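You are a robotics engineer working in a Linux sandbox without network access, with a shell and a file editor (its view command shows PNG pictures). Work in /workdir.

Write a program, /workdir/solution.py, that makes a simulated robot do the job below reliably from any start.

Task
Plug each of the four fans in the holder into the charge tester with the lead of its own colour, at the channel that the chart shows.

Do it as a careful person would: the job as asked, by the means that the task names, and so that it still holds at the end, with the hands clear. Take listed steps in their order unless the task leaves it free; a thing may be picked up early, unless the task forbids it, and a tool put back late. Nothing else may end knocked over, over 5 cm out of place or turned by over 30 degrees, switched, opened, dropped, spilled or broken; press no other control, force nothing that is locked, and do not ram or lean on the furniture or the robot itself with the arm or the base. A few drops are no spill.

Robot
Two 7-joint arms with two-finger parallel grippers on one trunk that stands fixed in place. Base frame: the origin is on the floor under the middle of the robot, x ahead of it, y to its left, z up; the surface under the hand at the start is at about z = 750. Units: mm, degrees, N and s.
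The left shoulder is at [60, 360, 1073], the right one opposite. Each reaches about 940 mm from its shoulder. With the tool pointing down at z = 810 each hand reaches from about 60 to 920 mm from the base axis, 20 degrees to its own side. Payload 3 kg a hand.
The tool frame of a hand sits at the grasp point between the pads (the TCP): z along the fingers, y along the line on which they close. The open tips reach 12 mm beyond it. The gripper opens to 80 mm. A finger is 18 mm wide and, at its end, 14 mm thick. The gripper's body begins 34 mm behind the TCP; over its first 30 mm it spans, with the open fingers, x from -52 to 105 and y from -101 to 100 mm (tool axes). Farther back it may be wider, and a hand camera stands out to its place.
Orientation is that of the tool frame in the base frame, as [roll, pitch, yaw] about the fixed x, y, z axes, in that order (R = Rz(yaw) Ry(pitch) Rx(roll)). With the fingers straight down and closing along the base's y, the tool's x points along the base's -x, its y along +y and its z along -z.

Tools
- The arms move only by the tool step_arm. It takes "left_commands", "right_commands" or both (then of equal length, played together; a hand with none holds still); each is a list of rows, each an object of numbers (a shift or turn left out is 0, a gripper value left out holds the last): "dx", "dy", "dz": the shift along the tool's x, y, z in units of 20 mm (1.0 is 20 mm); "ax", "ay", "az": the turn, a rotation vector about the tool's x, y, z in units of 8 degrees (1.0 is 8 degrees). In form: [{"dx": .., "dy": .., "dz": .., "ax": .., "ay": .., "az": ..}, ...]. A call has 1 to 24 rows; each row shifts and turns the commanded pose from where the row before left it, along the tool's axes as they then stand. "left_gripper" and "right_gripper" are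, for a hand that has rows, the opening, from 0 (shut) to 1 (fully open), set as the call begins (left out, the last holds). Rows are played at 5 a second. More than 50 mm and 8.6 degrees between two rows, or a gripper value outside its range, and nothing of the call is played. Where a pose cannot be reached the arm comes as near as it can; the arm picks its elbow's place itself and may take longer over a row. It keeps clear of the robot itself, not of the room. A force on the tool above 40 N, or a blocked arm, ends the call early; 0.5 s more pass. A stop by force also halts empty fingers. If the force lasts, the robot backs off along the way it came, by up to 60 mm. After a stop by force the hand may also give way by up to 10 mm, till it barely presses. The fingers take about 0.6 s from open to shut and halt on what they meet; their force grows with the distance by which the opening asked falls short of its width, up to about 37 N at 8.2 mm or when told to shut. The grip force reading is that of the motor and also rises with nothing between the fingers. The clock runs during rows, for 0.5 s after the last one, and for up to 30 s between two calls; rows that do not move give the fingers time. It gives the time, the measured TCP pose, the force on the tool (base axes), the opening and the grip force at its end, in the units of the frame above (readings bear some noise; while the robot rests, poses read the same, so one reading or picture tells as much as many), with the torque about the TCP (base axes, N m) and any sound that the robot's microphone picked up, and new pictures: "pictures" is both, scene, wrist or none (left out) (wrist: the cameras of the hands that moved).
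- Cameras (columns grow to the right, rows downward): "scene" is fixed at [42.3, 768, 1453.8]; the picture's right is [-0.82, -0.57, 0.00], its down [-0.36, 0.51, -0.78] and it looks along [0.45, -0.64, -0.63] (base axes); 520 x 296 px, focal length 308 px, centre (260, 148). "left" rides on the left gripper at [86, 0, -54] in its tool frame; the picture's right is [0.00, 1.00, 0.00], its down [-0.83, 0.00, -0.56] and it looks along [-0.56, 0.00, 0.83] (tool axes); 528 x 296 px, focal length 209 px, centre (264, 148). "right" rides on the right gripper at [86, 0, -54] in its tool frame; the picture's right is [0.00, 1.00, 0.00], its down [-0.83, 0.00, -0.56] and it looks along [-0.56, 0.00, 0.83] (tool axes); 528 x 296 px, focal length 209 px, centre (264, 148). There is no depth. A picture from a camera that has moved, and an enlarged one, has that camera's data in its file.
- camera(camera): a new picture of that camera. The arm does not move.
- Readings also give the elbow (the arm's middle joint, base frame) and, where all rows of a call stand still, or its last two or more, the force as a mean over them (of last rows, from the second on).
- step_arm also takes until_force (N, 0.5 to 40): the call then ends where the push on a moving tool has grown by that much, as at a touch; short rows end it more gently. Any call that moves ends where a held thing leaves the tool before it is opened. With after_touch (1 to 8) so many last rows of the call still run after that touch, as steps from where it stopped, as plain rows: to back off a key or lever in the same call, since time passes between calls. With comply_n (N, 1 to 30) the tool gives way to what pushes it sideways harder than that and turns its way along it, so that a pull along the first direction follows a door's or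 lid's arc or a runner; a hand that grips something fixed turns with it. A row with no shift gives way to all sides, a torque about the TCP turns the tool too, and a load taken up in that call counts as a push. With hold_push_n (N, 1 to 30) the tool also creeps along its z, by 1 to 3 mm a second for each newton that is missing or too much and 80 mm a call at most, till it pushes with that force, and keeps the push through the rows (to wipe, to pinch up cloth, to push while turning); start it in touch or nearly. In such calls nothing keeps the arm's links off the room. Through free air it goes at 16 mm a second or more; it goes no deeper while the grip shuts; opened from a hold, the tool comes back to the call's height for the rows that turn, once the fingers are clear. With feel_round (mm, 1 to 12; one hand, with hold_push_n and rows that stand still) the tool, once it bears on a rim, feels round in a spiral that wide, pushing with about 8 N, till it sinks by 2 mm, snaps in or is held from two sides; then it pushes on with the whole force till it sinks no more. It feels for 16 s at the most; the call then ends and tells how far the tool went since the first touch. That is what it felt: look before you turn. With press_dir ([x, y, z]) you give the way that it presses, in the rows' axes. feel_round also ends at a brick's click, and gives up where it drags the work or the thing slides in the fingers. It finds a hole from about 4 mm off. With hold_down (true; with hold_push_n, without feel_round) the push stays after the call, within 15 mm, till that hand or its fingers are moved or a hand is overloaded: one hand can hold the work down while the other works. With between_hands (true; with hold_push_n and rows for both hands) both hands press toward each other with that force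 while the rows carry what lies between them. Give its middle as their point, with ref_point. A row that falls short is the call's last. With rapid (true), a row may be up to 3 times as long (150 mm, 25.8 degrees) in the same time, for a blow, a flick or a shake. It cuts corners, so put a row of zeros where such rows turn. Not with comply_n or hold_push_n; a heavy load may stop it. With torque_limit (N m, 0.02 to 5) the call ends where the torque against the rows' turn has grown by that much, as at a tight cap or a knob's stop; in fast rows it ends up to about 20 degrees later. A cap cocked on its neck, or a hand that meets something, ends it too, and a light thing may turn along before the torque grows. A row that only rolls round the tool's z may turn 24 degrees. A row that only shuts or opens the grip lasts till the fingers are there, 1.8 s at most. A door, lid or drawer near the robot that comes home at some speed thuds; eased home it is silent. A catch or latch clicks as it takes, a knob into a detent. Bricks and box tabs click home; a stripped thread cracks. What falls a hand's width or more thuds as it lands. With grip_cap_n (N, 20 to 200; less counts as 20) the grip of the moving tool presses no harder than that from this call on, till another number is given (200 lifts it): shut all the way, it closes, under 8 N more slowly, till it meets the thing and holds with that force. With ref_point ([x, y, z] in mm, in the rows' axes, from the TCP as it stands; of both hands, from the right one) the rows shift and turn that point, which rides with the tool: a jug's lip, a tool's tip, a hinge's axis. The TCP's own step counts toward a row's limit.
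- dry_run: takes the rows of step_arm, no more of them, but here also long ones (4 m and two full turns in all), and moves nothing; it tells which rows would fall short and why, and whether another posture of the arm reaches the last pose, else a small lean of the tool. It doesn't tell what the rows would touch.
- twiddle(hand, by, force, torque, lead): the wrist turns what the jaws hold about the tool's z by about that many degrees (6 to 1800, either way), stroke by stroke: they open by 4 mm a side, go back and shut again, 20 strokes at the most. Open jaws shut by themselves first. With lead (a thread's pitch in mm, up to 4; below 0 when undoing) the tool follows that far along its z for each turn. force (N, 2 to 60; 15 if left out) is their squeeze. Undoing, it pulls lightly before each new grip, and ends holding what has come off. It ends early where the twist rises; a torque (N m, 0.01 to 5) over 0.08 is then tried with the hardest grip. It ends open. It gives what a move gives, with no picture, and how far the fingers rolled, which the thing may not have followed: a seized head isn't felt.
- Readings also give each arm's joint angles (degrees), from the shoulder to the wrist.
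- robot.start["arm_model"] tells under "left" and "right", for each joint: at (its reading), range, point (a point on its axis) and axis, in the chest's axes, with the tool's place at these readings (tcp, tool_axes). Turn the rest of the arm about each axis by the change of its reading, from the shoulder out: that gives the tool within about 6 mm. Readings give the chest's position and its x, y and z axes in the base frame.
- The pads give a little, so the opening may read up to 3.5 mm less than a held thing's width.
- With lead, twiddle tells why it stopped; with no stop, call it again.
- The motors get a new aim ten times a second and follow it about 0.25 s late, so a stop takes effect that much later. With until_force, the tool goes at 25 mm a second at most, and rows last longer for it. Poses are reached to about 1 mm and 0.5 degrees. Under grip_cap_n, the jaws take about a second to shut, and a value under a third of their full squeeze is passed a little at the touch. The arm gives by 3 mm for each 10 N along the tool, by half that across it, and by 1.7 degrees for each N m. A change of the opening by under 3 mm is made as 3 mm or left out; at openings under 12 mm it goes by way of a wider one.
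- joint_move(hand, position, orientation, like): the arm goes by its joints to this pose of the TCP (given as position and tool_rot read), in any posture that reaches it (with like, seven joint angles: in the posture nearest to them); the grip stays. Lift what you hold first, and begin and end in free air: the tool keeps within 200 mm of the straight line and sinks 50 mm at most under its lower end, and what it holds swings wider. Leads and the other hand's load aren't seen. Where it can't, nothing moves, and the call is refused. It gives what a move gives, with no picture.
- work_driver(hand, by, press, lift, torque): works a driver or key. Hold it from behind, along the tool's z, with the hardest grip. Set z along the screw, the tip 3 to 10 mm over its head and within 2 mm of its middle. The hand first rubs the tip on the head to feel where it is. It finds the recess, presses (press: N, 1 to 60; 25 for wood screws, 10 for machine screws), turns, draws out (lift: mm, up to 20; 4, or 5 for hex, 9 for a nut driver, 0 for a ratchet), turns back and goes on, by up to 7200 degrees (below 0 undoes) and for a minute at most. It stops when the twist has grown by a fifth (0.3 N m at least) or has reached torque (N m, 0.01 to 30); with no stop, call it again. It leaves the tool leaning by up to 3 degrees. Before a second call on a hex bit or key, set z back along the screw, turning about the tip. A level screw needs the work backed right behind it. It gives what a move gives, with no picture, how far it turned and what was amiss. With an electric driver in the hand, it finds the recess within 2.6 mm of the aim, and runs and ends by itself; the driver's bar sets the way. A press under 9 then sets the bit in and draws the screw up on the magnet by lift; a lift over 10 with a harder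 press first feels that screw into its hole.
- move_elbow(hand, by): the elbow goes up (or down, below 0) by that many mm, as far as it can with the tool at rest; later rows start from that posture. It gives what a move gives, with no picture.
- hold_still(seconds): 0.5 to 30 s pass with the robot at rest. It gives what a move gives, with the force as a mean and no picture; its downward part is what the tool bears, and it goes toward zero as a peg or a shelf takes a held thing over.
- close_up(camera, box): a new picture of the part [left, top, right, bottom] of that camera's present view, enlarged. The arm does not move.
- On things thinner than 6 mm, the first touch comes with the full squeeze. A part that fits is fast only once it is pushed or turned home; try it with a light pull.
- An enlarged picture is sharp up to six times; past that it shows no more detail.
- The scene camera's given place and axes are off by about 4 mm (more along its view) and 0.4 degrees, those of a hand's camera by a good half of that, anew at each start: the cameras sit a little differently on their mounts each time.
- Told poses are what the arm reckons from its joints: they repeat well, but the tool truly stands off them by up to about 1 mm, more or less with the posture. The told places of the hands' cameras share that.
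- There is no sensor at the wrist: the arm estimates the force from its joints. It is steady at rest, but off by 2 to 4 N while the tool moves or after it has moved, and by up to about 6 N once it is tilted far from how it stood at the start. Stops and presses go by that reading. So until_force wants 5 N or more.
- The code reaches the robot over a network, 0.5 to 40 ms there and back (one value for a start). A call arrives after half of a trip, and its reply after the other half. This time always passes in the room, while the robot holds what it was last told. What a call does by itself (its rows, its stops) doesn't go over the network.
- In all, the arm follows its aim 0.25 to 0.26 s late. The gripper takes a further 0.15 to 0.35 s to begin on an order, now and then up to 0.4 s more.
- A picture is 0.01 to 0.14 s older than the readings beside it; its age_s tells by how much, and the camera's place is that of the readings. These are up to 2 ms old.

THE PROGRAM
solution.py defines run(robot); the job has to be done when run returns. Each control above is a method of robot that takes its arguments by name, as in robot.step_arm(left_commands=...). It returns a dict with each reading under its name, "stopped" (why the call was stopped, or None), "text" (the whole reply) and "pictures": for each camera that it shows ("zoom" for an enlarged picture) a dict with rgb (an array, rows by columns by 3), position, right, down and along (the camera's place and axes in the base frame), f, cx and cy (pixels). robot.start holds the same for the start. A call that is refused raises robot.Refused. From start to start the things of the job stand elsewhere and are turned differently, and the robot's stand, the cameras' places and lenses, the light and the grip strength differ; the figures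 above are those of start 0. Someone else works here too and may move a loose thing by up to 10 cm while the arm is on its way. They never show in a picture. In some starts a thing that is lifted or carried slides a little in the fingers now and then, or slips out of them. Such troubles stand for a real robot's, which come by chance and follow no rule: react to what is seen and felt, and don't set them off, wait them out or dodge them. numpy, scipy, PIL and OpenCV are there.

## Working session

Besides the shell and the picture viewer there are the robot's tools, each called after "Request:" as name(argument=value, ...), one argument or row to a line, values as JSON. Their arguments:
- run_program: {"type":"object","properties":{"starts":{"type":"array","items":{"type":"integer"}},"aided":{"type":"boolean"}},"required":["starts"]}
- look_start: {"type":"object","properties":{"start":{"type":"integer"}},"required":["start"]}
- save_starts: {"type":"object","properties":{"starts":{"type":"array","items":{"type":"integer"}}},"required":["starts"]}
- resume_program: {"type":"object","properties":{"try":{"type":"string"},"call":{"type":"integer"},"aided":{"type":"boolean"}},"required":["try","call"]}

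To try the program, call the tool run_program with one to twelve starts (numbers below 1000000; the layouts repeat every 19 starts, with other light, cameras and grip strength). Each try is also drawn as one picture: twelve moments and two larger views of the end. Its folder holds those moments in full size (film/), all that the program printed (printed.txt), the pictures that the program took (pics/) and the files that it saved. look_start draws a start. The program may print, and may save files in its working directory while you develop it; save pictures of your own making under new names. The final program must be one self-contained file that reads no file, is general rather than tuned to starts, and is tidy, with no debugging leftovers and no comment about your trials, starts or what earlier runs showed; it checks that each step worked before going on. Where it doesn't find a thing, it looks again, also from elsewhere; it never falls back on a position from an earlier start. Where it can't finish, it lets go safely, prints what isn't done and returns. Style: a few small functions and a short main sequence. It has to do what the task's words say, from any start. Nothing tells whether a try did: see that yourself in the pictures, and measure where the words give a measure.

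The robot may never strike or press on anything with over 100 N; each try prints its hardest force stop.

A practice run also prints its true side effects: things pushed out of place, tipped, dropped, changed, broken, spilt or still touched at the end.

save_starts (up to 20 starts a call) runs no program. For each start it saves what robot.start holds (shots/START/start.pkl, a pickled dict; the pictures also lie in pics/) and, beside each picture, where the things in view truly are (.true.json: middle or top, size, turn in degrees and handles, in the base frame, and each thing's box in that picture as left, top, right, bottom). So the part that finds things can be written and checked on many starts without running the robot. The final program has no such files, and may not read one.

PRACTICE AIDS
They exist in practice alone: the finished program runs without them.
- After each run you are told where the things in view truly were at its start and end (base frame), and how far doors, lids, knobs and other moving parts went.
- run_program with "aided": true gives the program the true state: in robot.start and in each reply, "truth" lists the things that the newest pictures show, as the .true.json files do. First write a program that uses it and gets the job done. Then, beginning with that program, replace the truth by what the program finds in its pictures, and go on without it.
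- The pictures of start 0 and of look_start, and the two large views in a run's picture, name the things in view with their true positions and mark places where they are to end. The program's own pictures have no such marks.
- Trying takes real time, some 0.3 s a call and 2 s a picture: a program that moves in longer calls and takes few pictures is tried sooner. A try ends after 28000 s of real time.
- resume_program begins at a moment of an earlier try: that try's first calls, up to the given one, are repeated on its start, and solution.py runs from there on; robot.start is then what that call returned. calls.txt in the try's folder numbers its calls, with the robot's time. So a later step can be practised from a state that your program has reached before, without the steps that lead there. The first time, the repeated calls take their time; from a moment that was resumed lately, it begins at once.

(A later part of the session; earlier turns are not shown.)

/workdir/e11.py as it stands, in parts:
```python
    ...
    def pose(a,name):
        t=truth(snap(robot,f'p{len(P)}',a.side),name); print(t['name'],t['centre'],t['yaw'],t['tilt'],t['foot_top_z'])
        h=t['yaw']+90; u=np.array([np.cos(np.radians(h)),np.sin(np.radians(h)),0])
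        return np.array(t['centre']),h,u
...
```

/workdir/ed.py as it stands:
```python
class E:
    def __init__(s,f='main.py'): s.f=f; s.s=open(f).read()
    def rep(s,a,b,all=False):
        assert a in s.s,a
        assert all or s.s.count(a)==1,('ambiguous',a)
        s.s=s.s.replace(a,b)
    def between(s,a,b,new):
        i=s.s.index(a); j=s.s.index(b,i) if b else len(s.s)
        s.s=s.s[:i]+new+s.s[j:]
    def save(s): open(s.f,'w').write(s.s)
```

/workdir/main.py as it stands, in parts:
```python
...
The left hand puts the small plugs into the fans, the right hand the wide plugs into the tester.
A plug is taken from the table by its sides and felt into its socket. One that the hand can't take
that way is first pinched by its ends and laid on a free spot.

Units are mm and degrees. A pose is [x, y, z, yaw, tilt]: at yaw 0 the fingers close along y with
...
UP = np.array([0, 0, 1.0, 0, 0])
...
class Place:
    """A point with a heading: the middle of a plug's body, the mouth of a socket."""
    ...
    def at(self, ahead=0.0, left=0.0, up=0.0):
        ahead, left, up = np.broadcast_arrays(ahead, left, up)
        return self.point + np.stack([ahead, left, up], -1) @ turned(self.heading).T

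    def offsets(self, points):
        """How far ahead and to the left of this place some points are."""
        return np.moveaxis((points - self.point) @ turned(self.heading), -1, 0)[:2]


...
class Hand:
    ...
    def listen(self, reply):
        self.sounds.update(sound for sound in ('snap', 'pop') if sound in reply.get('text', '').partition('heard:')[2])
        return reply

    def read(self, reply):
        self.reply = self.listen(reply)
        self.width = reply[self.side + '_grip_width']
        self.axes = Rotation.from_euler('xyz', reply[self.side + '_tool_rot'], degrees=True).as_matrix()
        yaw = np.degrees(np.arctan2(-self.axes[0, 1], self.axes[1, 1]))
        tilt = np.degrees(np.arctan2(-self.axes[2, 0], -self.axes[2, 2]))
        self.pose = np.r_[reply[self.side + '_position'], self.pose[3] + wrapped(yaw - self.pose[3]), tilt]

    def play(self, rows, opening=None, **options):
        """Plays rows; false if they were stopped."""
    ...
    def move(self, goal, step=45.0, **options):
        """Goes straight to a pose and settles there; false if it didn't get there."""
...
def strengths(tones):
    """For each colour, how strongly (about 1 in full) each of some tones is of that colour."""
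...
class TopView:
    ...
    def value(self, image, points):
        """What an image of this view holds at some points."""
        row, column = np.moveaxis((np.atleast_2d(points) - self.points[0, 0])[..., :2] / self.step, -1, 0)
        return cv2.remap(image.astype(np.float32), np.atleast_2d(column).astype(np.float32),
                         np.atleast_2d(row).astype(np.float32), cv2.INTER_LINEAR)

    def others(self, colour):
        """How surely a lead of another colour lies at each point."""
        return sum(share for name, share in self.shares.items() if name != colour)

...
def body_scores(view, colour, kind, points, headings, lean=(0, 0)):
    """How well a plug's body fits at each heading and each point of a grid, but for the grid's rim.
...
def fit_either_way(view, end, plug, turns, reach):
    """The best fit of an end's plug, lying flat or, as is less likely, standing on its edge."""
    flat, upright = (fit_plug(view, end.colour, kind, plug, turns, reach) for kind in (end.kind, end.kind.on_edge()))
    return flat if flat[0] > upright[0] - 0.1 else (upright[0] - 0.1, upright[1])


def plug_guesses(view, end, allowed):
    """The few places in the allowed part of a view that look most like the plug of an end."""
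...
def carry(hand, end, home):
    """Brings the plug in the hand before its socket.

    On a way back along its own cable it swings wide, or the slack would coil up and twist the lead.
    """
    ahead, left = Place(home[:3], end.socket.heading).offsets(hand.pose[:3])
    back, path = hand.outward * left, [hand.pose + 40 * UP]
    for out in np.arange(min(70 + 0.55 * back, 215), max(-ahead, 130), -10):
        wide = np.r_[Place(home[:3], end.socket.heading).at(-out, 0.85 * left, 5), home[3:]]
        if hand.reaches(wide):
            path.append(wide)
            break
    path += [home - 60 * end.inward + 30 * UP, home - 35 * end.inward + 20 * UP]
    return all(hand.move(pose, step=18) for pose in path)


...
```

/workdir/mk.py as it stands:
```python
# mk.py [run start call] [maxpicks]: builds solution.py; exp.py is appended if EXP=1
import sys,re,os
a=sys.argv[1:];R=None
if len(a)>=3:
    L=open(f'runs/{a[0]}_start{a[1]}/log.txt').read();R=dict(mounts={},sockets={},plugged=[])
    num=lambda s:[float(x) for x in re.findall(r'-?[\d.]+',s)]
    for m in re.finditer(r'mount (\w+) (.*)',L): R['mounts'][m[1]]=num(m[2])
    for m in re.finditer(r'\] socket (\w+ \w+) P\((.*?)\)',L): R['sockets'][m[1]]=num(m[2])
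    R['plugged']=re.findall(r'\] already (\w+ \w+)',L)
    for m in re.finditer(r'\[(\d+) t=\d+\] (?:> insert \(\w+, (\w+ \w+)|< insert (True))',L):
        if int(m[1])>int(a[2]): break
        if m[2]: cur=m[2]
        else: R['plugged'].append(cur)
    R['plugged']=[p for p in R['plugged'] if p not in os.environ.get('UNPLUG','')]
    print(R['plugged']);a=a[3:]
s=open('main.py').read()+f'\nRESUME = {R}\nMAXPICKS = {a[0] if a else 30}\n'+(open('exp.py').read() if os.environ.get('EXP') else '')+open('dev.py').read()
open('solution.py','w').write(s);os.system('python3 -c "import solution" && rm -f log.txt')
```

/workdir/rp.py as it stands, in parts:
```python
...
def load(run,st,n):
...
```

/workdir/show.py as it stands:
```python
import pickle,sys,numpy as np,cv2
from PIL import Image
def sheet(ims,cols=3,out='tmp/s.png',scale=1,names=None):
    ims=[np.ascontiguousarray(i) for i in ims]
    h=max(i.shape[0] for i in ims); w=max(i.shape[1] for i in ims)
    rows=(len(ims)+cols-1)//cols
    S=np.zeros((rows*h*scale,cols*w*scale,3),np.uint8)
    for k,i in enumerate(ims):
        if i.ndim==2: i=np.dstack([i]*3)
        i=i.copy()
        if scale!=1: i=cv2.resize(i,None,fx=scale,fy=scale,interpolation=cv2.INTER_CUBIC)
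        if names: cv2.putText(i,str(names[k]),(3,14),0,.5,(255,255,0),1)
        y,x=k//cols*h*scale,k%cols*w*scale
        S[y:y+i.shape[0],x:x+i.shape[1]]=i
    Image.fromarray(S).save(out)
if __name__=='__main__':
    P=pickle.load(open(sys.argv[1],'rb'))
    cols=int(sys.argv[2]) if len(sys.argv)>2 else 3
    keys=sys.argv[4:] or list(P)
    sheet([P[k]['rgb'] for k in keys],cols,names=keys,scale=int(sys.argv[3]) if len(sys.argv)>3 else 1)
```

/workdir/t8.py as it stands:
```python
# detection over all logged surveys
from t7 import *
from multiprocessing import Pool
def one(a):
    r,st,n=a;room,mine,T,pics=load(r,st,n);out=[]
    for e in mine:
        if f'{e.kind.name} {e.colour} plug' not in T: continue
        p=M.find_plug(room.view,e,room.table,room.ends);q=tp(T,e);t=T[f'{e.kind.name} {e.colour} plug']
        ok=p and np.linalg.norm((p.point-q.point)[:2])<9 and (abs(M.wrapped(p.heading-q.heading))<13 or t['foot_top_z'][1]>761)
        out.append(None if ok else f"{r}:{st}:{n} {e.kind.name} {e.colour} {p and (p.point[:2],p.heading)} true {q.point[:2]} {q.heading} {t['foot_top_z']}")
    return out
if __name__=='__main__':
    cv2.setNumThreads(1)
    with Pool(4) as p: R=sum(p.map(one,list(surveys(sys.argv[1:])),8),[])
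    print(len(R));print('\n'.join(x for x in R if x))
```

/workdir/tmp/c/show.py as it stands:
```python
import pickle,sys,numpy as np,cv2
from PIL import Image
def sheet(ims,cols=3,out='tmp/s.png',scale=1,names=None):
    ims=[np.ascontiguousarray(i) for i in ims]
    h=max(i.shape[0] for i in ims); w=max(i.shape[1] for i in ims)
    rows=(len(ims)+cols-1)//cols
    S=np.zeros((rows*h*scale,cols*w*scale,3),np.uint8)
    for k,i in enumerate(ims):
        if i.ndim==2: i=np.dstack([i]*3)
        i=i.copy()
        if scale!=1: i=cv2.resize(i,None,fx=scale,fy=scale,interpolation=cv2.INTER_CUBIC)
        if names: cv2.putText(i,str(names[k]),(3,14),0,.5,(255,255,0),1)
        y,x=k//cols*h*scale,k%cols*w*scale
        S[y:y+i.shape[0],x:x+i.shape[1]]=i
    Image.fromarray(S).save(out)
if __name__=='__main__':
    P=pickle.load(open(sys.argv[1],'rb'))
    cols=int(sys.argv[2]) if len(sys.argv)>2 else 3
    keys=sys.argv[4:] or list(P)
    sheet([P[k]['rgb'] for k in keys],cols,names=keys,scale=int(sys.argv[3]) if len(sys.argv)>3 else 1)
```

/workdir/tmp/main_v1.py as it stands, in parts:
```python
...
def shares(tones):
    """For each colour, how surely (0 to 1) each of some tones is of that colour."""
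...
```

```bash
cd /workdir && grep -h "until_force': 18" runs/029_*/log.txt | sed -E "s/q \[[^]]*\]//; s/\{'until_force': 18\}//" | cut -c1-210
```

```text
[94 t=153]    . s l 15 [442.1 320.7 765.2] [-180.   -0.  -43.] w 11.5 F [-0.5 -0.6  1.9]   stopped in row 11 (left hand): the force on the tool changed by as much as was asked; the commanded pose now lies on th
[125 t=219]    . s l 15 [444.6 357.  762.4] [180.   0. -58.] w 11.8 F [-1.1  0.3  1.3]   stopped in row 13 (left hand): the force on the tool changed by as much as was asked; the commanded pose now lies on the 
[154 t=273]    . s l 16 [495.3 264.3 762.3] [ 180.    0. -101.] w 11.8 F [ 0.7 -0.9  1.3]   stopped in row 14 (left hand): the force on the tool changed by as much as was asked; the commanded pose now lies on t
[179 t=319]    . s l 16 [406.4 283.5 762.3] [-180.    0.  -92.] w 11.8 F [-0.4 -0.4 -1. ]   stopped in row 12 (left hand): the force on the tool changed by as much as was asked; the commanded pose now lies on t
[208 t=366]    . s l 14 [451.4 325.8 762.3] [-180.    0.  -84.] w 11.8 F [-0.2  0.5 -0.3]   stopped in row 11 (left hand): the force on the tool passed its limit at 40 N (the readings are from after the stop); 
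[255 t=459]    . s r 16 [454.8 -88.7 762.9] [180.   6.  84.] w 15.9 F [-0.9 -1.   0.6]   stopped in row 15 (right hand): the force on the tool changed by as much as was asked; the commanded pose now lies on the
[284 t=510]    . s r 17 [ 508.3 -115.6  764.8] [-180.   25.  107.] w 15.5 F [-3.5 -0.2 17.3]    
[312 t=559]    . s r 16 [ 442.8 -102.7  763.1] [-180.    6.   82.] w 15.9 F [-3.7  1.1 15.8]    
[340 t=611]    . s r 17 [ 476.8 -155.8  763. ] [-180.    6.   69.] w 15.9 F [ 0.1 -0.2  1. ]   stopped in row 16 (right hand): the force on the tool changed by as much as was asked; the commanded pose now lies 
[369 t=667]    . s r 16 [ 400.1 -170.9  763.3] [-180.    6.   86.] w 15.9 F [-0.9 -0.6  1.3]   stopped in row 14 (right hand): the force on the tool changed by as much as was asked; the commanded pose now lies 
[78 t=116]    . s l 16 [370.8 327.  763.9] [-180.    0.  -58.] w 11.4 F [-0.9  0.6  0.6]   stopped in row 13 (left hand): the force on the tool changed by as much as was asked; the commanded pose now lies on th
[129 t=213]    . s l 14 [373.7 268.9 763.5] [180.   0. -75.] w 11.3 F [-0.5 -0.5  3.6]   stopped in row 10 (left hand): the force on the tool changed by as much as was asked; the commanded pose now lies on the 
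[159 t=282]    . s l 16 [321.8 281.2 765.1] [180.  25. -82.] w 11.6 F [0.  1.8 0.5]   stopped in row 14 (left hand): the force on the tool changed by as much as was asked; the commanded pose now lies on the row
[211 t=368]    . s l 16 [384.5 384.1 763.7] [180.  -0. -75.] w 11.4 F [0.1 2.2 1.4]   stopped in row 12 (left hand): the force on the tool changed by as much as was asked; the commanded pose now lies on the row
[261 t=466]    . s r 16 [ 361.9 -235.9  763.8] [-180.    6.   77.] w 15.9 F [-0.3 -0.5 -0.2]   stopped in row 13 (right hand): the force on the tool changed by as much as was asked; the commanded pose now lies 
[308 t=554]    . s r 20 [337.5 -86.3 766.3] [179.   6.  82.] w 15.7 F [ 1.2 -2.   1.6]   stopped in row 18 (right hand): the force on the tool changed by as much as was asked; the commanded pose now lies on the
[338 t=613]    . s r 16 [ 344.3 -159.3  763.9] [180.   6.  64.] w 15.9 F [ 2.  -0.5 -0.8]   stopped in row 15 (right hand): the force on the tool changed by as much as was asked; the commanded pose now lies on 
[368 t=670]    . s r 16 [ 403.7 -193.1  763.9] [-180.    6.   98.] w 15.9 F [-1.8  0.   0.7]   stopped in row 13 (right hand): the force on the tool changed by as much as was asked; the commanded pose now lies 
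[75 t=113]    . s l 14 [424.2 235.4 765.3] [180.  -0. -88.] w 12.5 F [-0.5  1.5  4.8]   stopped in row 9 (left hand): the force on the tool changed by as much as was asked; the commanded pose now lies on the ro
[105 t=174]    . s l 15 [388.4 300.  762.2] [180.   0. -82.] w 11.8 F [-2.6 -2.5  5.5]   stopped in row 11 (left hand): the force on the tool passed its limit at 40 N (the readings are from after the stop); the
[133 t=226]    . s l 15 [369.5 222.7 763.7] [180.   0. -92.] w 11.8 F [-0.3  0.7  1.7]   stopped in row 11 (left hand): the force on the tool changed by as much as was asked; the commanded pose now lies on the 
[182 t=312]    . s l 16 [400.4 307.8 763.6] [180.   0. -82.] w 11.8 F [0.1 0.1 3.5]   stopped in row 11 (left hand): the force on the tool changed by as much as was asked; the commanded pose now lies on the row
[257 t=466]    . s r 15 [ 404.2 -163.4  763.3] [-180.    6.   94.] w 15.7 F [0.9 0.7 1.2]   stopped in row 14 (right hand): the force on the tool changed by as much as was asked; the commanded pose now lies on 
[286 t=518]    . s r 17 [ 455.8 -174.3  764.2] [-180.   15.   92.] w 15.8 F [-2.2  2.4 14.9]    
[315 t=576]    . s r 16 [ 398.5 -274.8  763. ] [-180.    6.  100.] w 15.7 F [-0.5  1.3  1.4]   stopped in row 15 (right hand): the force on the tool changed by as much as was asked; the commanded pose now lies 
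[345 t=627]    . s r 17 [ 350.9 -213.1  763.1] [180.   6.  88.] w 15.8 F [-0.8  0.2  0. ]   stopped in row 15 (right hand): the force on the tool changed by as much as was asked; the commanded pose now lies on 
[55 t=74]    . s l 14 [387.3 309.1 763.7] [180.   0. -96.] w 11.5 F [-0.6  0.4  1.6]   stopped in row 10 (left hand): the force on the tool changed by as much as was asked; the commanded pose now lies on the ro
[107 t=174]    . s l 15 [360.6 254.  763.7] [180.   0. -80.] w 11.2 F [-0.4  0.5 -0.1]   stopped in row 12 (left hand): the force on the tool changed by as much as was asked; the commanded pose now lies on the 
[135 t=228]    . s l 15 [320.6 367.  763.8] [180.   0. -96.] w 11.5 F [-0.4 -0.8 -0.2]   stopped in row 9 (left hand): the force on the tool changed by as much as was asked; the commanded pose now lies on the r
[164 t=282]    . s l 15 [406.4 390.4 763.9] [-180.    0.  -90.] w 11.5 F [-0.1 -0.4  0. ]   stopped in row 9 (left hand): the force on the tool changed by as much as was asked; the commanded pose now lies on th
[214 t=375]    . s r 16 [ 364.  -239.4  763.2] [180.   6.  79.] w 15.7 F [-3.1  0.9  1.6]   stopped in row 15 (right hand): the force on the tool changed by as much as was asked; the commanded pose now lies on 
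[265 t=460]    . s r 16 [346.  -97.4 763.1] [180.   6.  79.] w 15.7 F [-2.1  0.6  1.5]   stopped in row 12 (right hand): the force on the tool passed its limit at 40 N (the readings are from after the stop); th
[294 t=517]    . s r 16 [ 270.7 -145.5  763.1] [-180.    6.   84.] w 15.7 F [-2.7  1.2  1.2]   stopped in row 14 (right hand): the force on the tool changed by as much as was asked; the commanded pose now lies 
[319 t=562]    . s r 16 [ 325.6 -225.4  763. ] [180.   6.  81.] w 15.7 F [-0.6  0.7  1. ]   stopped in row 14 (right hand): the force on the tool changed by as much as was asked; the commanded pose now lies on 
[348 t=612]    . s r 17 [ 383.6 -172.9  763.3] [180.   6.  82.] w 15.7 F [-1.8  2.8  1.8]   stopped in row 15 (right hand): the force on the tool changed by as much as was asked; the commanded pose now lies on 
[79 t=116]    . s l 15 [360.4 262.7 762.5] [180.   0. -45.] w 11.8 F [-0.4  0.5  0.3]   stopped in row 9 (left hand): the force on the tool passed its limit at 40 N (the readings are from after the stop); the c
[109 t=178]    . s l 16 [407.8 282.3 764.9] [-180.   25. -105.] w 11.8 F [-0.8  0.6  0.5]   stopped in row 15 (left hand): the force on the tool changed by as much as was asked; the commanded pose now lies on t
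[159 t=271]    . s l 15 [331.6 306.4 762.5] [-180.    0.  -94.] w 11.8 F [-1.1  0.4 -0.7]   stopped in row 12 (left hand): the force on the tool changed by as much as was asked; the commanded pose now lies on t
[186 t=322]    . s l 15 [385.6 275.9 762.4] [-180.    0.  -86.] w 11.6 F [-0.7  0.9  0.5]   stopped in row 12 (left hand): the force on the tool changed by as much as was asked; the commanded pose now lies on t
[241 t=420]    . s r 16 [ 321.6 -146.7  763.4] [ 180.   -6. -139.] w 15.9 F [ 0.  -0.1  1.5]   stopped in row 13 (right hand): the force on the tool changed by as much as was asked; the commanded pose now lies 
[290 t=507]    . s r 16 [ 319.6 -132.6  763.2] [-180.    6.   67.] w 15.9 F [-0.5  0.8  1.5]   stopped in row 13 (right hand): the force on the tool changed by as much as was asked; the commanded pose now lies 
[319 t=565]    . s r 16 [ 287.4 -200.4  764.3] [-180.   15.   86.] w 15.9 F [1.  0.1 0.4]   stopped in row 13 (right hand): the force on the tool changed by as much as was asked; the commanded pose now lies on 
[346 t=615]    . s r 16 [ 358.1 -178.   766. ] [-180.    6.   90.] w 15.9 F [ 0.4 -0.1  3.7]   stopped in row 11 (right hand): the force on the tool changed by as much as was asked; the commanded pose now lies 
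[376 t=682]    . s r 17 [ 391.3 -241.6  763.2] [-180.    6.   98.] w 15.9 F [0.9 0.3 1.2]   stopped in row 11 (right hand): the force on the tool changed by as much as was asked; the commanded pose now lies on 
[79 t=120]    . s l 15 [362.5 314.6 764.2] [-180.   15.  -96.] w 11.7 F [-2.5 -1.1  6. ]   stopped in row 11 (left hand): the force on the tool passed its limit at 40 N (the readings are from after the stop); t
[107 t=178]    . s l 16 [398.3 431.5 763. ] [-180.   -0.  -88.] w 11.8 F [-1.2 -0.5  1.9]   stopped in row 13 (left hand): the force on the tool changed by as much as was asked; the commanded pose now lies on t
[154 t=260]    . s l 16 [316.4 377.2 763.5] [180.   0. -92.] w 11.8 F [-0.3  0.8  1.9]   stopped in row 12 (left hand): the force on the tool changed by as much as was asked; the commanded pose now lies on the 
[182 t=308]    . s l 15 [384.  376.3 763.7] [180.  -0. -90.] w 11.5 F [-0.9  1.3  4.3]   stopped in row 8 (left hand): the force on the tool changed by as much as was asked; the commanded pose now lies on the r
[239 t=423]    . s r 17 [354. -63. 763.] [-180.   -6. -131.] w 15.8 F [ 0.2  0.2 -1.8]   stopped in row 12 (right hand): the force on the tool passed its limit at 40 N (the readings are from after the stop); th
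[288 t=515]    . s r 16 [369.2 -56.  763.2] [-180.    6.   82.] w 15.8 F [-0.7  0.  -1.4]   stopped in row 14 (right hand): the force on the tool changed by as much as was asked; the commanded pose now lies on 
[318 t=572]    . s r 17 [ 305.1 -194.9  763.3] [180.   6.  82.] w 15.8 F [ 1.   1.1 -1.4]   stopped in row 16 (right hand): the force on the tool changed by as much as was asked; the commanded pose now lies on 
[344 t=619]    . s r 17 [ 326.5 -123.4  763.2] [180.   6.  94.] w 15.8 F [ 0.4  0.1 -2.4]   stopped in row 16 (right hand): the force on the tool changed by as much as was asked; the commanded pose now lies on 
[73 t=110]    . s l 16 [402.3 325.  763.7] [180.  -0. -86.] w 11.5 F [ 0.  -1.7  1.6]   stopped in row 10 (left hand): the force on the tool changed by as much as was asked; the commanded pose now lies on the r
[101 t=169]    . s l 15 [434.8 382.2 763.6] [-180.   -0.  -84.] w 11.5 F [ 0.2 -1.3  1.6]   stopped in row 10 (left hand): the force on the tool changed by as much as was asked; the commanded pose now lies on t
[129 t=219]    . s l 15 [328.1 253.  765. ] [180.  15. -81.] w 11.5 F [0.1 0.  1.9]   stopped in row 11 (left hand): the force on the tool changed by as much as was asked; the commanded pose now lies on the row
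[156 t=267]    . s l 15 [377.5 274.2 763.6] [-180.    0. -109.] w 11.8 F [ 1.  -0.4  1.6]   stopped in row 11 (left hand): the force on the tool changed by as much as was asked; the commanded pose now lies on t
[185 t=322]    . s l 15 [416.9 327.6 763.7] [180.  -0. -92.] w 11.5 F [-0.2  0.   0.8]   stopped in row 10 (left hand): the force on the tool changed by as much as was asked; the commanded pose now lies on the 
[235 t=415]    . s r 16 [364.5 -66.8 765.9] [180.   6.  84.] w 15.8 F [-1.3 -0.7  3.3]   stopped in row 11 (right hand): the force on the tool changed by as much as was asked; the commanded pose now lies on the
[264 t=472]    . s r 16 [ 392.9 -118.4  766. ] [180.   6.  90.] w 15.8 F [-1.4  1.6  3. ]   stopped in row 13 (right hand): the force on the tool changed by as much as was asked; the commanded pose now lies on 
[292 t=528]    . s r 16 [ 425.1 -201.6  763.3] [-180.    6.   84.] w 15.8 F [-4.9 -0.5 16.5]    
[319 t=576]    . s r 16 [ 389.4 -234.1  763.2] [180.   6.  67.] w 15.8 F [-0.4 -0.2  1.8]   stopped in row 14 (right hand): the force on the tool changed by as much as was asked; the commanded pose now lies on 
[367 t=662]    . s r 17 [ 403.  -163.6  763.2] [180.   6.  86.] w 15.8 F [-0.6  1.4  2. ]   stopped in row 13 (right hand): the force on the tool changed by as much as was asked; the commanded pose now lies on 
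[72 t=108]    . s l 15 [349.4 263.5 765.2] [-180.   15.  -94.] w 11.4 F [-1.2  1.5  2.8]   stopped in row 13 (left hand): the force on the tool changed by as much as was asked; the commanded pose now lies on th
[100 t=158]    . s l 15 [392.4 312.7 763.6] [180.  -0. -79.] w 11.4 F [-1.1  0.2  2.6]   stopped in row 10 (left hand): the force on the tool changed by as much as was asked; the commanded pose now lies on the 
[127 t=206]    . s l 15 [309.2 259.4 765.1] [-180.   25.  -88.] w 11.7 F [0.8 1.4 1.9]   stopped in row 11 (left hand): the force on the tool passed its limit at 40 N (the readings are from after the stop); the
[177 t=291]    . s l 16 [382.2 399.6 763.4] [ 180.   -0. -111.] w 11.7 F [-0.1 -0.4  1.1]   stopped in row 10 (left hand): the force on the tool changed by as much as was asked; the commanded pose now lies on t
[228 t=383]    . s r 16 [ 358.2 -137.   763.1] [-180.    6.   60.] w 15.8 F [-1.5  3.  16.7]    
[257 t=433]    . s r 16 [ 359.5 -231.7  763.3] [180.   6.  88.] w 15.8 F [-0.2  1.7  1.9]   stopped in row 15 (right hand): the force on the tool changed by as much as was asked; the commanded pose now lies on 
[287 t=492]    . s r 16 [401.7 -75.3 766.5] [-180.    6.   96.] w 16.9 F [0.3 2.6 4.5]   stopped in row 10 (right hand): the force on the tool changed by as much as was asked; the commanded pose now lies on the
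[316 t=548]    . s r 16 [ 302.6 -243.7  765. ] [-180.   25.   82.] w 15.8 F [0.  1.1 2.1]   stopped in row 14 (right hand): the force on the tool changed by as much as was asked; the commanded pose now lies on 
[343 t=597]    . s r 17 [ 343.3 -173.1  763.3] [180.   6.  66.] w 15.8 F [0.1 1.5 2.8]   stopped in row 14 (right hand): the force on the tool changed by as much as was asked; the commanded pose now lies on the
[98 t=153]    . s l 15 [394.9 296.  764.9] [-180.    0.  -62.] w 11.2 F [0.3 0.6 0. ]   stopped in row 11 (left hand): the force on the tool changed by as much as was asked; the commanded pose now lies on the r
[127 t=214]    . s l 15 [345.1 244.  765.5] [-180.    0.  -84.] w 11.2 F [0.  1.3 1.1]   stopped in row 9 (left hand): the force on the tool changed by as much as was asked; the commanded pose now lies on the r
[156 t=271]    . s l 15 [322.8 256.3 766.8] [-180.   25.  -92.] w 11.0 F [0.2 0.9 1.6]   stopped in row 11 (left hand): the force on the tool changed by as much as was asked; the commanded pose now lies on the 
[207 t=355]    . s l 15 [370.1 306.  765.2] [-180.    0.  -73.] w 11.2 F [-0.4 -0.4  1.2]   stopped in row 9 (left hand): the force on the tool changed by as much as was asked; the commanded pose now lies on th
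[295 t=523]    . s r 16 [ 302.7 -160.3  763.1] [-180.   -6. -146.] w 15.7 F [-0.3 -2.   0.4]   stopped in row 13 (right hand): the force on the tool changed by as much as was asked; the commanded pose now lies 
[342 t=614]    . s r 20 [ 304.8 -137.1  766.1] [-180.    6.   73.] w 15.7 F [0.5 0.1 1.6]   stopped in row 13 (right hand): the force on the tool changed by as much as was asked; the commanded pose now lies on 
[372 t=684]    . s r 16 [ 380.5 -125.2  763.2] [-180.    6.  144.] w 15.7 F [-0.1  0.2 -1. ]   stopped in row 14 (right hand): the force on the tool changed by as much as was asked; the commanded pose now lies 
[398 t=732]    . s r 16 [ 333.7 -233.   763.3] [-180.    6.   88.] w 15.7 F [ 0.   2.2 -0.7]   stopped in row 11 (right hand): the force on the tool passed its limit at 40 N (the readings are from after the sto
```

```bash
cd /workdir && awk 'length > 120 {print FILENAME": "FNR": "length": "$0}' main.py; python3 -m pyflakes main.py 2>&1 | head; python3 - <<'E'
import ast,re
s=open('/workdir/main.py').read()
t=ast.parse(s)
for n in ast.walk(t):
    if isinstance(n,(ast.FunctionDef,ast.ClassDef)):
        c=len(re.findall(r'\b'+n.name+r'\b',s))
        L=n.end_lineno-n.lineno+1
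        if c<2 or (isinstance(n,ast.FunctionDef) and L>20): print(n.name,c,L)
E
```

```text
main.py: 219: 121:         """Takes the empty hand to a high pose in a fresh posture. With the elbow leaning in, the wrist has most play."""
main.py: 377: 131:         self.strengths['black'] = (self.strengths['black'] + cv2.morphologyEx(self.strengths['black'], cv2.MORPH_CLOSE, sheen)) / 2
main.py: 380: 121:         self.cables = {colour: cv2.morphologyEx(share, cv2.MORPH_TOPHAT, thick) for colour, share in self.shares.items()}
main.py: 504: 121:         patch = darkness[max(int(row - 0.16 * length), 0):int(row + 0.06 * length), right + 4:right + int(0.42 * length)]
python3.13: No module named pyflakes
read_chart 2 22
insert 2 21
free_spot 2 28
```

```bash
cd /workdir && cp main.py main_v6.py && python3 - <<'E'
from ed import E
e=E()
e.rep('''A plug is taken from the table by its sides and felt into its socket. One that the hand can't take
that way is first pinched by its ends and laid on a free spot.
''','''A plug is taken from the table by its sides and felt into its socket until it snaps. One that the
hand can't take that way is first laid on a free spot, pinched by its ends or drawn by its cable.
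The table is surveyed anew before each move, and in the end each plug is felt for and pressed home.
''')
e.rep('''        self.sounds.update(sound for sound in ('snap', 'pop') if sound in reply.get('text', '').partition('heard:')[2])
''','''        """Notes the sounds of a plug going home or coming out."""
        heard = reply.get('text', '').partition('heard:')[2]
        self.sounds.update(sound for sound in ('snap', 'pop') if sound in heard)
''')
e.rep('''"""Takes the empty hand to a high pose in a fresh posture. With the elbow leaning in, the wrist has most play."""''',
'''"""Takes the empty hand to a high pose in a fresh posture. An elbow that leans gives the wrist most play."""''')
e.rep('''        self.strengths['black'] = (self.strengths['black'] + cv2.morphologyEx(self.strengths['black'], cv2.MORPH_CLOSE, sheen)) / 2
''','''        self.strengths['black'] += cv2.morphologyEx(self.strengths['black'], cv2.MORPH_BLACKHAT, sheen) / 2
''')
e.rep('''{colour: cv2.morphologyEx(share, cv2.MORPH_TOPHAT, thick) for colour, share in self.shares.items()}''',
'''{name: cv2.morphologyEx(share, cv2.MORPH_TOPHAT, thick) for name, share in self.shares.items()}''')
e.rep('''        patch = darkness[max(int(row - 0.16 * length), 0):int(row + 0.06 * length), right + 4:right + int(0.42 * length)]
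''','''        top, bottom = max(int(row - 0.16 * length), 0), int(row + 0.06 * length)
        patch = darkness[top:bottom, right + 4:right + int(0.42 * length)]
''')
e.rep('''    ahead, left = Place(home[:3], end.socket.heading).offsets(hand.pose[:3])
    back, path = hand.outward * left, [hand.pose + 40 * UP]
    for out in np.arange(min(70 + 0.55 * back, 215), max(-ahead, 130), -10):
        wide = np.r_[Place(home[:3], end.socket.heading).at(-out, 0.85 * left, 5), home[3:]]
''','''    hand.move(hand.pose + 40 * UP, step=18)
    goal, path = Place(home[:3], end.socket.heading), []
    ahead, left = goal.offsets(hand.pose[:3])
    for out in np.arange(min(70 + 0.55 * hand.outward * left, 215), max(-ahead, 130), -10):
        wide = np.r_[goal.at(-out, 0.85 * left, 5), home[3:]]
''')
e.rep('''    return all(hand.move(pose, step=18) for pose in path)''','''    return not hand.reply['stopped'] and all(hand.move(pose, step=18) for pose in path)''')
e.save()
E
python3 mk.py; awk 'length > 120' main.py; python3 t8.py 029 2>&1 | tail -15
```

```text
315
029:30:60 small black (array([507., 262.]), np.int64(109)) true [439.3 322.7] 134.0 [749.0, 759.0]
029:30:82 small black (array([488., 265.]), np.int64(98)) true [439.3 324.7] 135.0 [750.0, 758.0]
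```

```bash
cd /workdir && cat t8.py; cat rp.py; cat pv.py; grep -n "find small black\|pic " runs/029_start30/log.txt | sed -n 14,40p | cut -c1-200
```

```text
# detection over all logged surveys
from t7 import *
from multiprocessing import Pool
def one(a):
    r,st,n=a;room,mine,T,pics=load(r,st,n);out=[]
    for e in mine:
        if f'{e.kind.name} {e.colour} plug' not in T: continue
        p=M.find_plug(room.view,e,room.table,room.ends);q=tp(T,e);t=T[f'{e.kind.name} {e.colour} plug']
        ok=p and np.linalg.norm((p.point-q.point)[:2])<9 and (abs(M.wrapped(p.heading-q.heading))<13 or t['foot_top_z'][1]>761)
        out.append(None if ok else f"{r}:{st}:{n} {e.kind.name} {e.colour} {p and (p.point[:2],p.heading)} true {q.point[:2]} {q.heading} {t['foot_top_z']}")
    return out
if __name__=='__main__':
    cv2.setNumThreads(1)
    with Pool(4) as p: R=sum(p.map(one,list(surveys(sys.argv[1:])),8),[])
    print(len(R));print('\n'.join(x for x in R if x))
# rp.py run:start:n ... : replay surveys (n = call of last picture)
from t3 import *
H.swing=lambda s,*a,**k:None
H.can_follow=lambda s,p:True
_c={}
def load(run,st,n):
    if (run,st) not in _c: _c.clear();_c[run,st]=pickle.load(open(f'runs/{run}_start{st}/P.pkl','rb'))
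    P=_c[run,st];k='l' if f'{n}l' in P else 'r'
    pics=[P[f'{n-1}{k}'],P[f'{n}{k}']];T=pics[1]['truth'];T0=[p['truth'] for p in P.values() if 'white test fan' in p['truth']][0];ends=mkends(T0)
    kind,side=(M.SMALL,'left') if k=='l' else (M.WIDE,'right')
    for e in ends:
        t=T.get(f'{e.kind.name} {e.colour} plug');e.plugged=bool(t and t['centre'][2]>790)
    room=M.Room(H(side,pics),ends,kind)
    return room,[e for e in ends if e.kind is kind and not e.plugged],T,pics
if __name__=='__main__':
  ims=[]
  for a in sys.argv[1:]:
    run,st,n=a.split(':');room,mine,T,pics=load(run,st,int(n));v=room.view
    rgb=M.sample(fl(pics[0]),v.points);s=M.shows(pics[1],v.points);rgb[s]=M.sample(fl(pics[1]),v.points)[s];rgb[~v.shown]=0
    sh=v.shares;m=np.dstack([sh['pink']+sh['white']+.6*sh['purple'],sh['white']+.6*sh['black'],sh['white']+sh['purple']]).clip(0,1)*255
    m[~room.table]=m[~room.table]*.5+50
    for e in mine:
        p=M.find_plug(v,e,room.table,room.ends);q=tp(T,e) if f'{e.kind.name} {e.colour} plug' in T else None
        print(a,e.colour,p and (p.point[:2],p.heading),q and (q.point[:2],q.heading),q and '%.2f'%M.fit_plug(v,e.colour,e.kind,q,np.arange(-12,13,4),6)[0])
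    ims+=[rgb[::-1,::-1].astype(np.uint8),m[::-1,::-1].astype(np.uint8)]
  sheet(ims,2)
# pv.py cols run:start:call ... first picture at or after each call
import pickle,sys
from show import sheet
ims=[];names=[];C={}
for a in sys.argv[2:]:
    r,st,n=a.split(':');P=C.setdefault((r,st),None) or pickle.load(open(f'runs/{r}_start{st}/P.pkl','rb'));C[r,st]=P
    k=next(k for k in P if int(k[:-1])>=int(n));ims.append(P[k]['rgb'][::-1,::-1]);names.append(f'{st}:{k}')
sheet(ims,int(sys.argv[1]),names=names)
42:[32 t=38]    pic 32l [199. 154. 331. 228.]
44:[34 t=39]    pic 34l [199. 155. 331. 229.]
62:[39 t=44]    pic 39l None
63:[40 t=44]    pic 40l [104  30 424 210]
64:[40 t=44]   find small black at [528.1 360.7 754. ] h 86 err [-3.  -0.5] -1.0 z [750.0, 757.0] tilt 90
70:[43 t=53]    pic 43l [114.  89. 407. 253.]
94:[59 t=82]    pic 59l None
95:[60 t=82]    pic 60l [104  30 424 210]
96:[60 t=82]   find small black None truth {'name': 'small black plug', 'centre': [437.0, 325.0, 754.0], 'size': [12.0, 8.0, 30.0], 'yaw': 44.0, 'tilt': 85, 'foot_top_z': [749.0, 759.0]}
102:[63 t=91]    pic 63l [113.  48. 407. 212.]
128:[81 t=125]    pic 81l None
129:[82 t=125]    pic 82l [104  30 424 210]
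130:[82 t=125]   find small black at [440.1 322.7 754. ] h 135 err [-2.   0.8] 0.0 z [750.0, 758.0] tilt 89
136:[85 t=135]    pic 85l [117.  72. 411. 236.]
154:[100 t=166]    pic 100l [176 170 352 268]
169:[112 t=192]    pic 112l None
170:[113 t=192]    pic 113l [104  30 424 210]
176:[116 t=200]    pic 116l [120.  73. 413. 237.]
194:[131 t=231]    pic 131l [176 170 352 268]
207:[141 t=246]    pic 141l None
208:[142 t=246]    pic 142l [104  30 424 210]
213:[145 t=254]    pic 145l [118.  73. 411. 237.]
242:[168 t=296]    pic 168l None
243:[169 t=296]    pic 169l [104  30 424 210]
248:[172 t=304]    pic 172l [119.  72. 412. 236.]
263:[184 t=327]    pic 184l [176 170 352 268]
277:[195 t=343]    pic 195l None
```

```bash
cd /workdir && python3 rp.py 029:30:60 029:30:82; cp main.py main_new.py; cp main_v6.py main.py; python3 rp.py 029:30:60 029:30:82; cp main_new.py main.py; cat t3.py | head -30
```

```text
029:30:60 white (array([500., 267.]), np.int64(94)) (array([500.3, 267.8]), 95.0) 0.88
029:30:60 pink (array([406., 287.]), np.int64(86)) (array([405.9, 286.8]), 89.0) 0.94
029:30:60 purple (array([565., 379.]), np.int64(86)) (array([565. , 382.8]), 90.0) 0.83
029:30:60 black (array([507., 262.]), np.int64(109)) (array([439.3, 322.7]), 134.0) 0.74
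029:30:82 white (array([500., 267.]), np.int64(94)) (array([499.3, 267.8]), 95.0) 0.89
029:30:82 pink (array([406., 286.]), np.int64(90)) (array([405.9, 286.8]), 89.0) 0.92
029:30:82 purple (array([445., 365.]), np.int64(105)) (array([444.7, 367.8]), 103.0) 0.98
029:30:82 black (array([488., 265.]), np.int64(98)) (array([439.3, 324.7]), 135.0) 0.82
029:30:60 white (array([500., 267.]), np.int64(94)) (array([500.3, 267.8]), 95.0) 0.88
029:30:60 pink (array([406., 287.]), np.int64(86)) (array([405.9, 286.8]), 89.0) 0.94
029:30:60 purple (array([565., 379.]), np.int64(86)) (array([565. , 382.8]), 90.0) 0.83
029:30:60 black (array([507., 262.]), np.int64(109)) (array([439.3, 322.7]), 134.0) 0.74
029:30:82 white (array([500., 267.]), np.int64(94)) (array([499.3, 267.8]), 95.0) 0.89
029:30:82 pink (array([406., 286.]), np.int64(90)) (array([405.9, 286.8]), 89.0) 0.92
029:30:82 purple (array([445., 365.]), np.int64(105)) (array([444.7, 367.8]), 103.0) 0.98
029:30:82 black (array([488., 265.]), np.int64(98)) (array([439.3, 324.7]), 135.0) 0.82
import pickle,glob,time,sys,numpy as np,cv2,main as M
from show import sheet
np.set_printoptions(precision=1,suppress=True,linewidth=200)
def fl(p): return dict(p,rgb=p['rgb'].astype(np.float32))
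COL=['white','pink','purple','black']
def mkends(T):
    X0=T['white test fan']['centre'][0]-88;yw=T['white test fan']['centre'][1];ends=[]
    for i,c in enumerate(COL):
        f=M.Place(np.array([X0,yw-76*i,796.5]),0);ch=M.Place(np.array([X0,yw-305-54*dict(white=2,pink=4,purple=1,black=3)[c],796.5]),0)
        ends+=[M.End(c,M.SMALL,f,ch),M.End(c,M.WIDE,ch,f)]
    return ends
class H(M.Hand):
    def __init__(s,side,pics): s.side=side;s.outward=1 if side=='left' else -1;s.shoulder=np.array([60,360*s.outward,1073.]);s.pics=list(pics)
    def rise(s):pass
    def align(s,*a,**k):pass
    def look(s,box=None): return fl(s.pics.pop(0))
def tp(T,e):
    t=T[f'{e.kind.name} {e.colour} plug'];h=M.wrapped(t['yaw']+90);return M.Place(M.Place(np.array(t['centre'],float),h).at(-e.kind.tip[0]/2),h)
if __name__=='__main__':
  log=[];_f=M.fit_plug
  def f(*a):
    r=_f(*a);log.append(round(float(r[0]),2));return r
  M.fit_plug=f
  for d in sorted(glob.glob('runs/01[06]_*')):
    P=pickle.load(open(d+'/P.pkl','rb'))
    if 'L2' not in P: continue
    T=pickle.load(open(d+'/T.pkl','rb'));ends=mkends(T)
    for k,kind,side in (('L',M.SMALL,'left'),('R',M.WIDE,'right')):
        t=time.process_time();room=M.Room(H(side,[P[k+'2']]*2),ends,kind);t1=time.process_time();out=[]
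        for e in ends:
```

View /workdir/tmp/s.png

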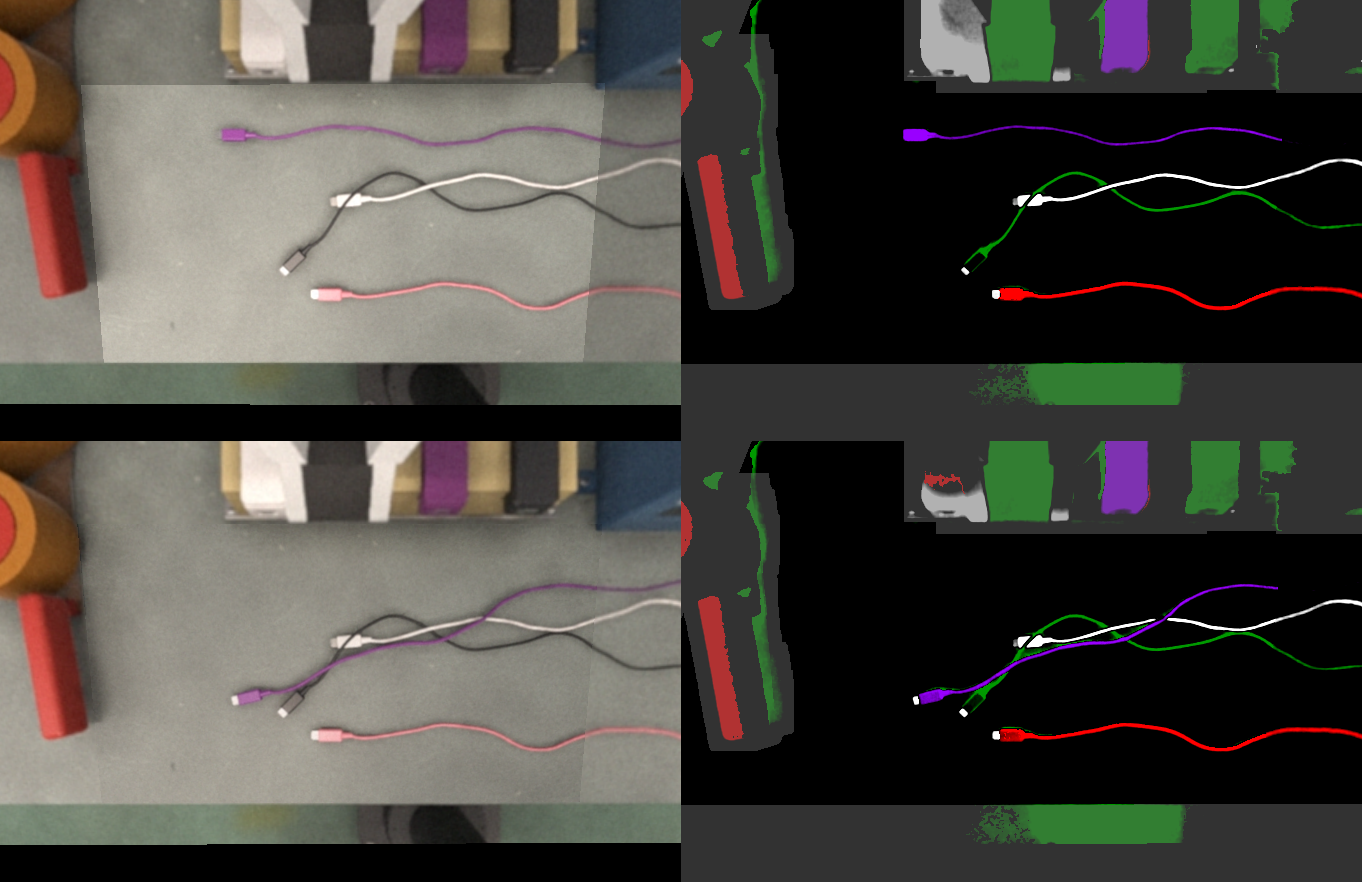

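```bash
cd /workdir && cat t7.py | head -30; cat > t20.py <<'E'
from t7 import *
for a in sys.argv[1:]:
    r,st,n=a.split(':');room,mine,T,pics=load(r,st,int(n));v=room.view
    for e in mine:
        if e.colour!='black': continue
        q=tp(T,e)
        headings, points = np.arange(0, 180, 15), v.points[::2, ::2]
        sc=M.body_scores(v,e.colour,e.kind,points,headings).max(0);pts=points[12:-12,12:-12]
        near=np.linalg.norm((pts-q.point)[...,:2],axis=-1)<10
        print(a,'true',q.point,q.heading,'body max near %.2f'%sc[near].max(),pts[near][sc[near].argmax()])
        for g in M.plug_guesses(v,e,room.table):
            s,p=M.fit_either_way(v,e,g,np.arange(-12,13,4),9)
            inside=p.at(*np.mgrid[-e.kind.length/2+1:e.kind.length/2,-e.kind.width/2+1:e.kind.width/2])
            print('  ',g.point,g.heading,'->%.2f'%s,p.point,p.heading,'others %.2f'%v.value(v.others(e.colour),inside).mean())
E
python3 t20.py 029:30:60 029:30:82
```

```text
# tones of plug bodies over all surveys
from rp import *
from rp import _c
import re
def surveys(runs):
    for r in runs:
        for d in sorted(glob.glob(f'runs/{r}_*')):
            st=d.split('start')[1]
            for m in re.finditer(r'pic (\d+)[lr] \[104  30',open(d+'/log.txt').read()): yield r,st,int(m[1])
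if __name__=='__main__':
  out={c:[] for c in COL};floor=[]
  for r,st,n in surveys(['019','022']):
    P=_c.get((r,st)) or pickle.load(open(f'runs/{r}_start{st}/P.pkl','rb'));_c.clear();_c[r,st]=P
    k='l' if f'{n}l' in P else 'r';p=fl(P[f'{n}{k}']);T=p['truth']
    for kind in (M.SMALL,M.WIDE):
      for c in COL:
        t=T.get(f'{kind.name} {c} plug')
        if not t or t['foot_top_z'][1]>760: continue
        q=tp(T,M.End(c,kind,None,None))
        if not M.shows(p,M.grid(q.point,25,25,25)).all(): continue
        body=M.middling(M.sample(p,q.at(*np.mgrid[-6:7,-2:3],3)));ref=M.middling(M.sample(p,M.grid(q.point,24,24,2)))
        out[c].append(np.r_[M.tone(body,ref),body.max(),ref.mean()])
  np.set_printoptions(precision=2)
  for c in COL:
    a=np.array(out[c]);print(c,len(a));print(np.percentile(a,[0,5,50,95,100],axis=0))
  a=np.array(out['pink']);print(a[np.argsort(a[:,1])[:14]])
029:30:60 true [439.3 322.7 754. ] 134.0 body max near 0.63 [448. 318. 754.]
   [508. 262. 754.] 105 ->0.64 [507. 262. 754.] 109 others 0.23
   [454. 308. 754.] 120 ->0.60 [458. 302. 754.] 124 others 0.00
   [508.  64. 754.] 90 ->0.56 [507.  58. 754.] 90 others 0.04
   [526. 224. 754.] 90 ->0.42 [524. 223. 754.] 94 others 0.00
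029:30:82 true [439.3 324.7 754. ] 135.0 body max near 0.67 [444. 318. 754.]
   [488. 272. 754.] 90 ->0.70 [488. 265. 754.] 98 others 0.22
   [508. 262. 754.] 105 ->0.69 [507. 262. 754.] 113 others 0.22
   [676. 542. 754.] 0 ->0.61 [679. 543. 754.] -4 others 0.00
   [504.  40. 754.] 60 ->0.61 [502.  42. 754.] 56 others 0.01
```

```bash
cd /workdir && ls runs | sed 's/_.*//' | sort | uniq -c | tail -14; nproc; time python3 t8.py 019 022 024 025 026 027 028 029 2>&1 | tail -40
```

```text
      8 016
      1 017
      1 018
      4 019
      1 020
      1 021
      4 022
      1 023
      1 024
      4 025
      8 026
      1 027
      1 028
      9 029
2
Still running in the background as job /tmp/bash_jobs.1000/adc789d9114a (pid 6512).
```

```bash
cat /tmp/bash_jobs.1000/adc789d9114a/stdout | tail -42; cat /tmp/bash_jobs.1000/adc789d9114a/stderr; cd /workdir; cat t12.py
```

```text
      9 029
2
019:4:128 small pink None true [284.1 376.8] 92.0 [750.0, 757.0]
019:4:134 small pink None true [284.1 376.8] 92.0 [750.0, 757.0]
019:4:139 small pink None true [284.1 376.8] 92.0 [750.0, 757.0]
019:4:144 small pink None true [284.1 376.8] 92.0 [750.0, 757.0]
019:4:158 small pink None true [284.1 376.8] 92.0 [750.0, 757.0]
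019:4:190 small white (array([436., 299.]), np.int64(82)) true [428.3 315.8] 95.0 [750.0, 758.0]
019:4:194 small white None true [428.3 315.8] 95.0 [750.0, 758.0]
019:4:198 small white (array([436., 301.]), np.int64(82)) true [428.3 315.8] 95.0 [750.0, 758.0]
019:4:250 wide black (array([ 265., -139.]), np.int64(-94)) true [ 292.9 -202.5] -89.0 [750.0, 759.0]
019:4:254 wide black (array([ 265., -139.]), np.int64(-94)) true [ 292.9 -202.5] -89.0 [750.0, 759.0]
019:4:258 wide black None true [ 292.9 -202.5] -89.0 [750.0, 759.0]
022:10:372 small white (array([388., 284.]), np.int64(225)) true [382.9 275.4] 126.0 [747.0, 771.0]
022:10:390 small white (array([388., 284.]), np.int64(225)) true [382.9 275.4] 126.0 [747.0, 771.0]
022:10:464 wide black None true [ 489.5 -188.3] -56.0 [750.0, 766.0]
022:10:488 wide black None true [ 497.4 -199.9] 140.0 [750.0, 766.0]
022:10:546 wide black None true [ 496.8 -208.8] -45.0 [750.0, 766.0]
022:10:550 wide black (array([ 502., -222.]), np.int64(-90)) true [ 496.8 -208.8] -45.0 [750.0, 766.0]
022:4:45 small black (array([262., 161.]), np.int64(-94)) true [262.9 304.8] 88.0 [750.0, 757.0]
022:4:374 wide purple (array([464., -66.]), np.int64(-82)) true [463.9 -75.4] 101.0 [750.0, 766.0]
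022:4:384 wide purple (array([464., -66.]), np.int64(-82)) true [463.9 -75.4] 101.0 [750.0, 766.0]
022:4:410 wide purple (array([464., -58.]), np.int64(-86)) true [463.9 -75.4] 101.0 [750.0, 766.0]
022:4:433 wide purple (array([ 396., -131.]), np.int64(-94)) true [ 393.8 -139.5] 87.0 [750.0, 759.0]
025:10:412 wide black (array([ 489., -199.]), np.int64(-82)) true [ 493.8 -201.1] -61.0 [750.0, 759.0]
025:10:417 wide black None true [ 493.8 -201.1] -61.0 [750.0, 759.0]
025:10:484 wide black None true [ 493.8 -201.1] -61.0 [750.0, 759.0]
025:10:489 wide black (array([ 500., -224.]), np.int64(-86)) true [ 493.8 -201.1] -61.0 [750.0, 759.0]
025:10:559 wide black None true [ 493.8 -201.1] -61.0 [750.0, 759.0]
025:10:564 wide black None true [ 493.8 -201.1] -61.0 [750.0, 759.0]
025:4:268 wide purple (array([438., -90.]), np.int64(-78)) true [443.9 -99.8] -150.0 [750.0, 766.0]
025:7:339 wide black None true [372.5 -89.5] -83.0 [750.0, 759.0]
025:7:358 wide black None true [372.5 -89.5] -83.0 [750.0, 759.0]
025:7:397 wide black None true [372.5 -89.5] -83.0 [750.0, 759.0]
025:7:423 wide black None true [372.5 -89.5] -83.0 [750.0, 759.0]
025:7:453 wide black (array([372., -90.]), np.int64(-105)) true [372.5 -89.5] -83.0 [750.0, 759.0]
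026:21:366 wide purple None true [586.6 -38.3] -9.0 [748.0, 765.0]
026:21:515 wide purple None true [586.6 -37.3] -9.0 [748.0, 765.0]
028:29:19 wide black None true [ 496.2 -194.9] -66.0 [750.0, 759.0]
028:29:41 wide black None true [ 490.5 -194.3] -56.0 [750.0, 759.0]
029:30:60 small black (array([507., 262.]), np.int64(109)) true [439.3 322.7] 134.0 [749.0, 759.0]
029:30:82 small black (array([488., 265.]), np.int64(98)) true [439.3 324.7] 135.0 [750.0, 758.0]

real	13m37.760s
user	26m5.732s
sys	0m29.474s
from t10 import *
C=[]
for n,p,e,g,pinch,q in cases('019 022 023 024 025'.split()):
    t=p['truth'][f'{e.kind.name} {e.colour} plug']
    if np.abs(er(g,q)).max()>12 or t['foot_top_z'][1]-t['foot_top_z'][0]>e.kind.height+2: continue
    C.append((n,e,g,q,M.TopView([p],np.r_[g.point[:2],750+e.kind.height/2],50,50,.5)))
print(len(C))
for M.EDGE,M.WEIGHT in eval(sys.argv[1]):
    R=[];t0=time.process_time()
    for n,e,g,q,v in C:
        s,f=M.fit_plug(v,e.colour,e.kind,g,np.arange(-12,13,2),14);R.append(er(f,q))
    R=np.array(R);print(M.EDGE,M.WEIGHT,R.mean(0),R.std(0),np.abs(R).max(0),'%.2f'%((time.process_time()-t0)/len(C)),[(c[0],c[1].colour,r) for c,r in zip(C,R) if abs(r[:2]).max()>2.5 or abs(r[2])>5][:5])
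```

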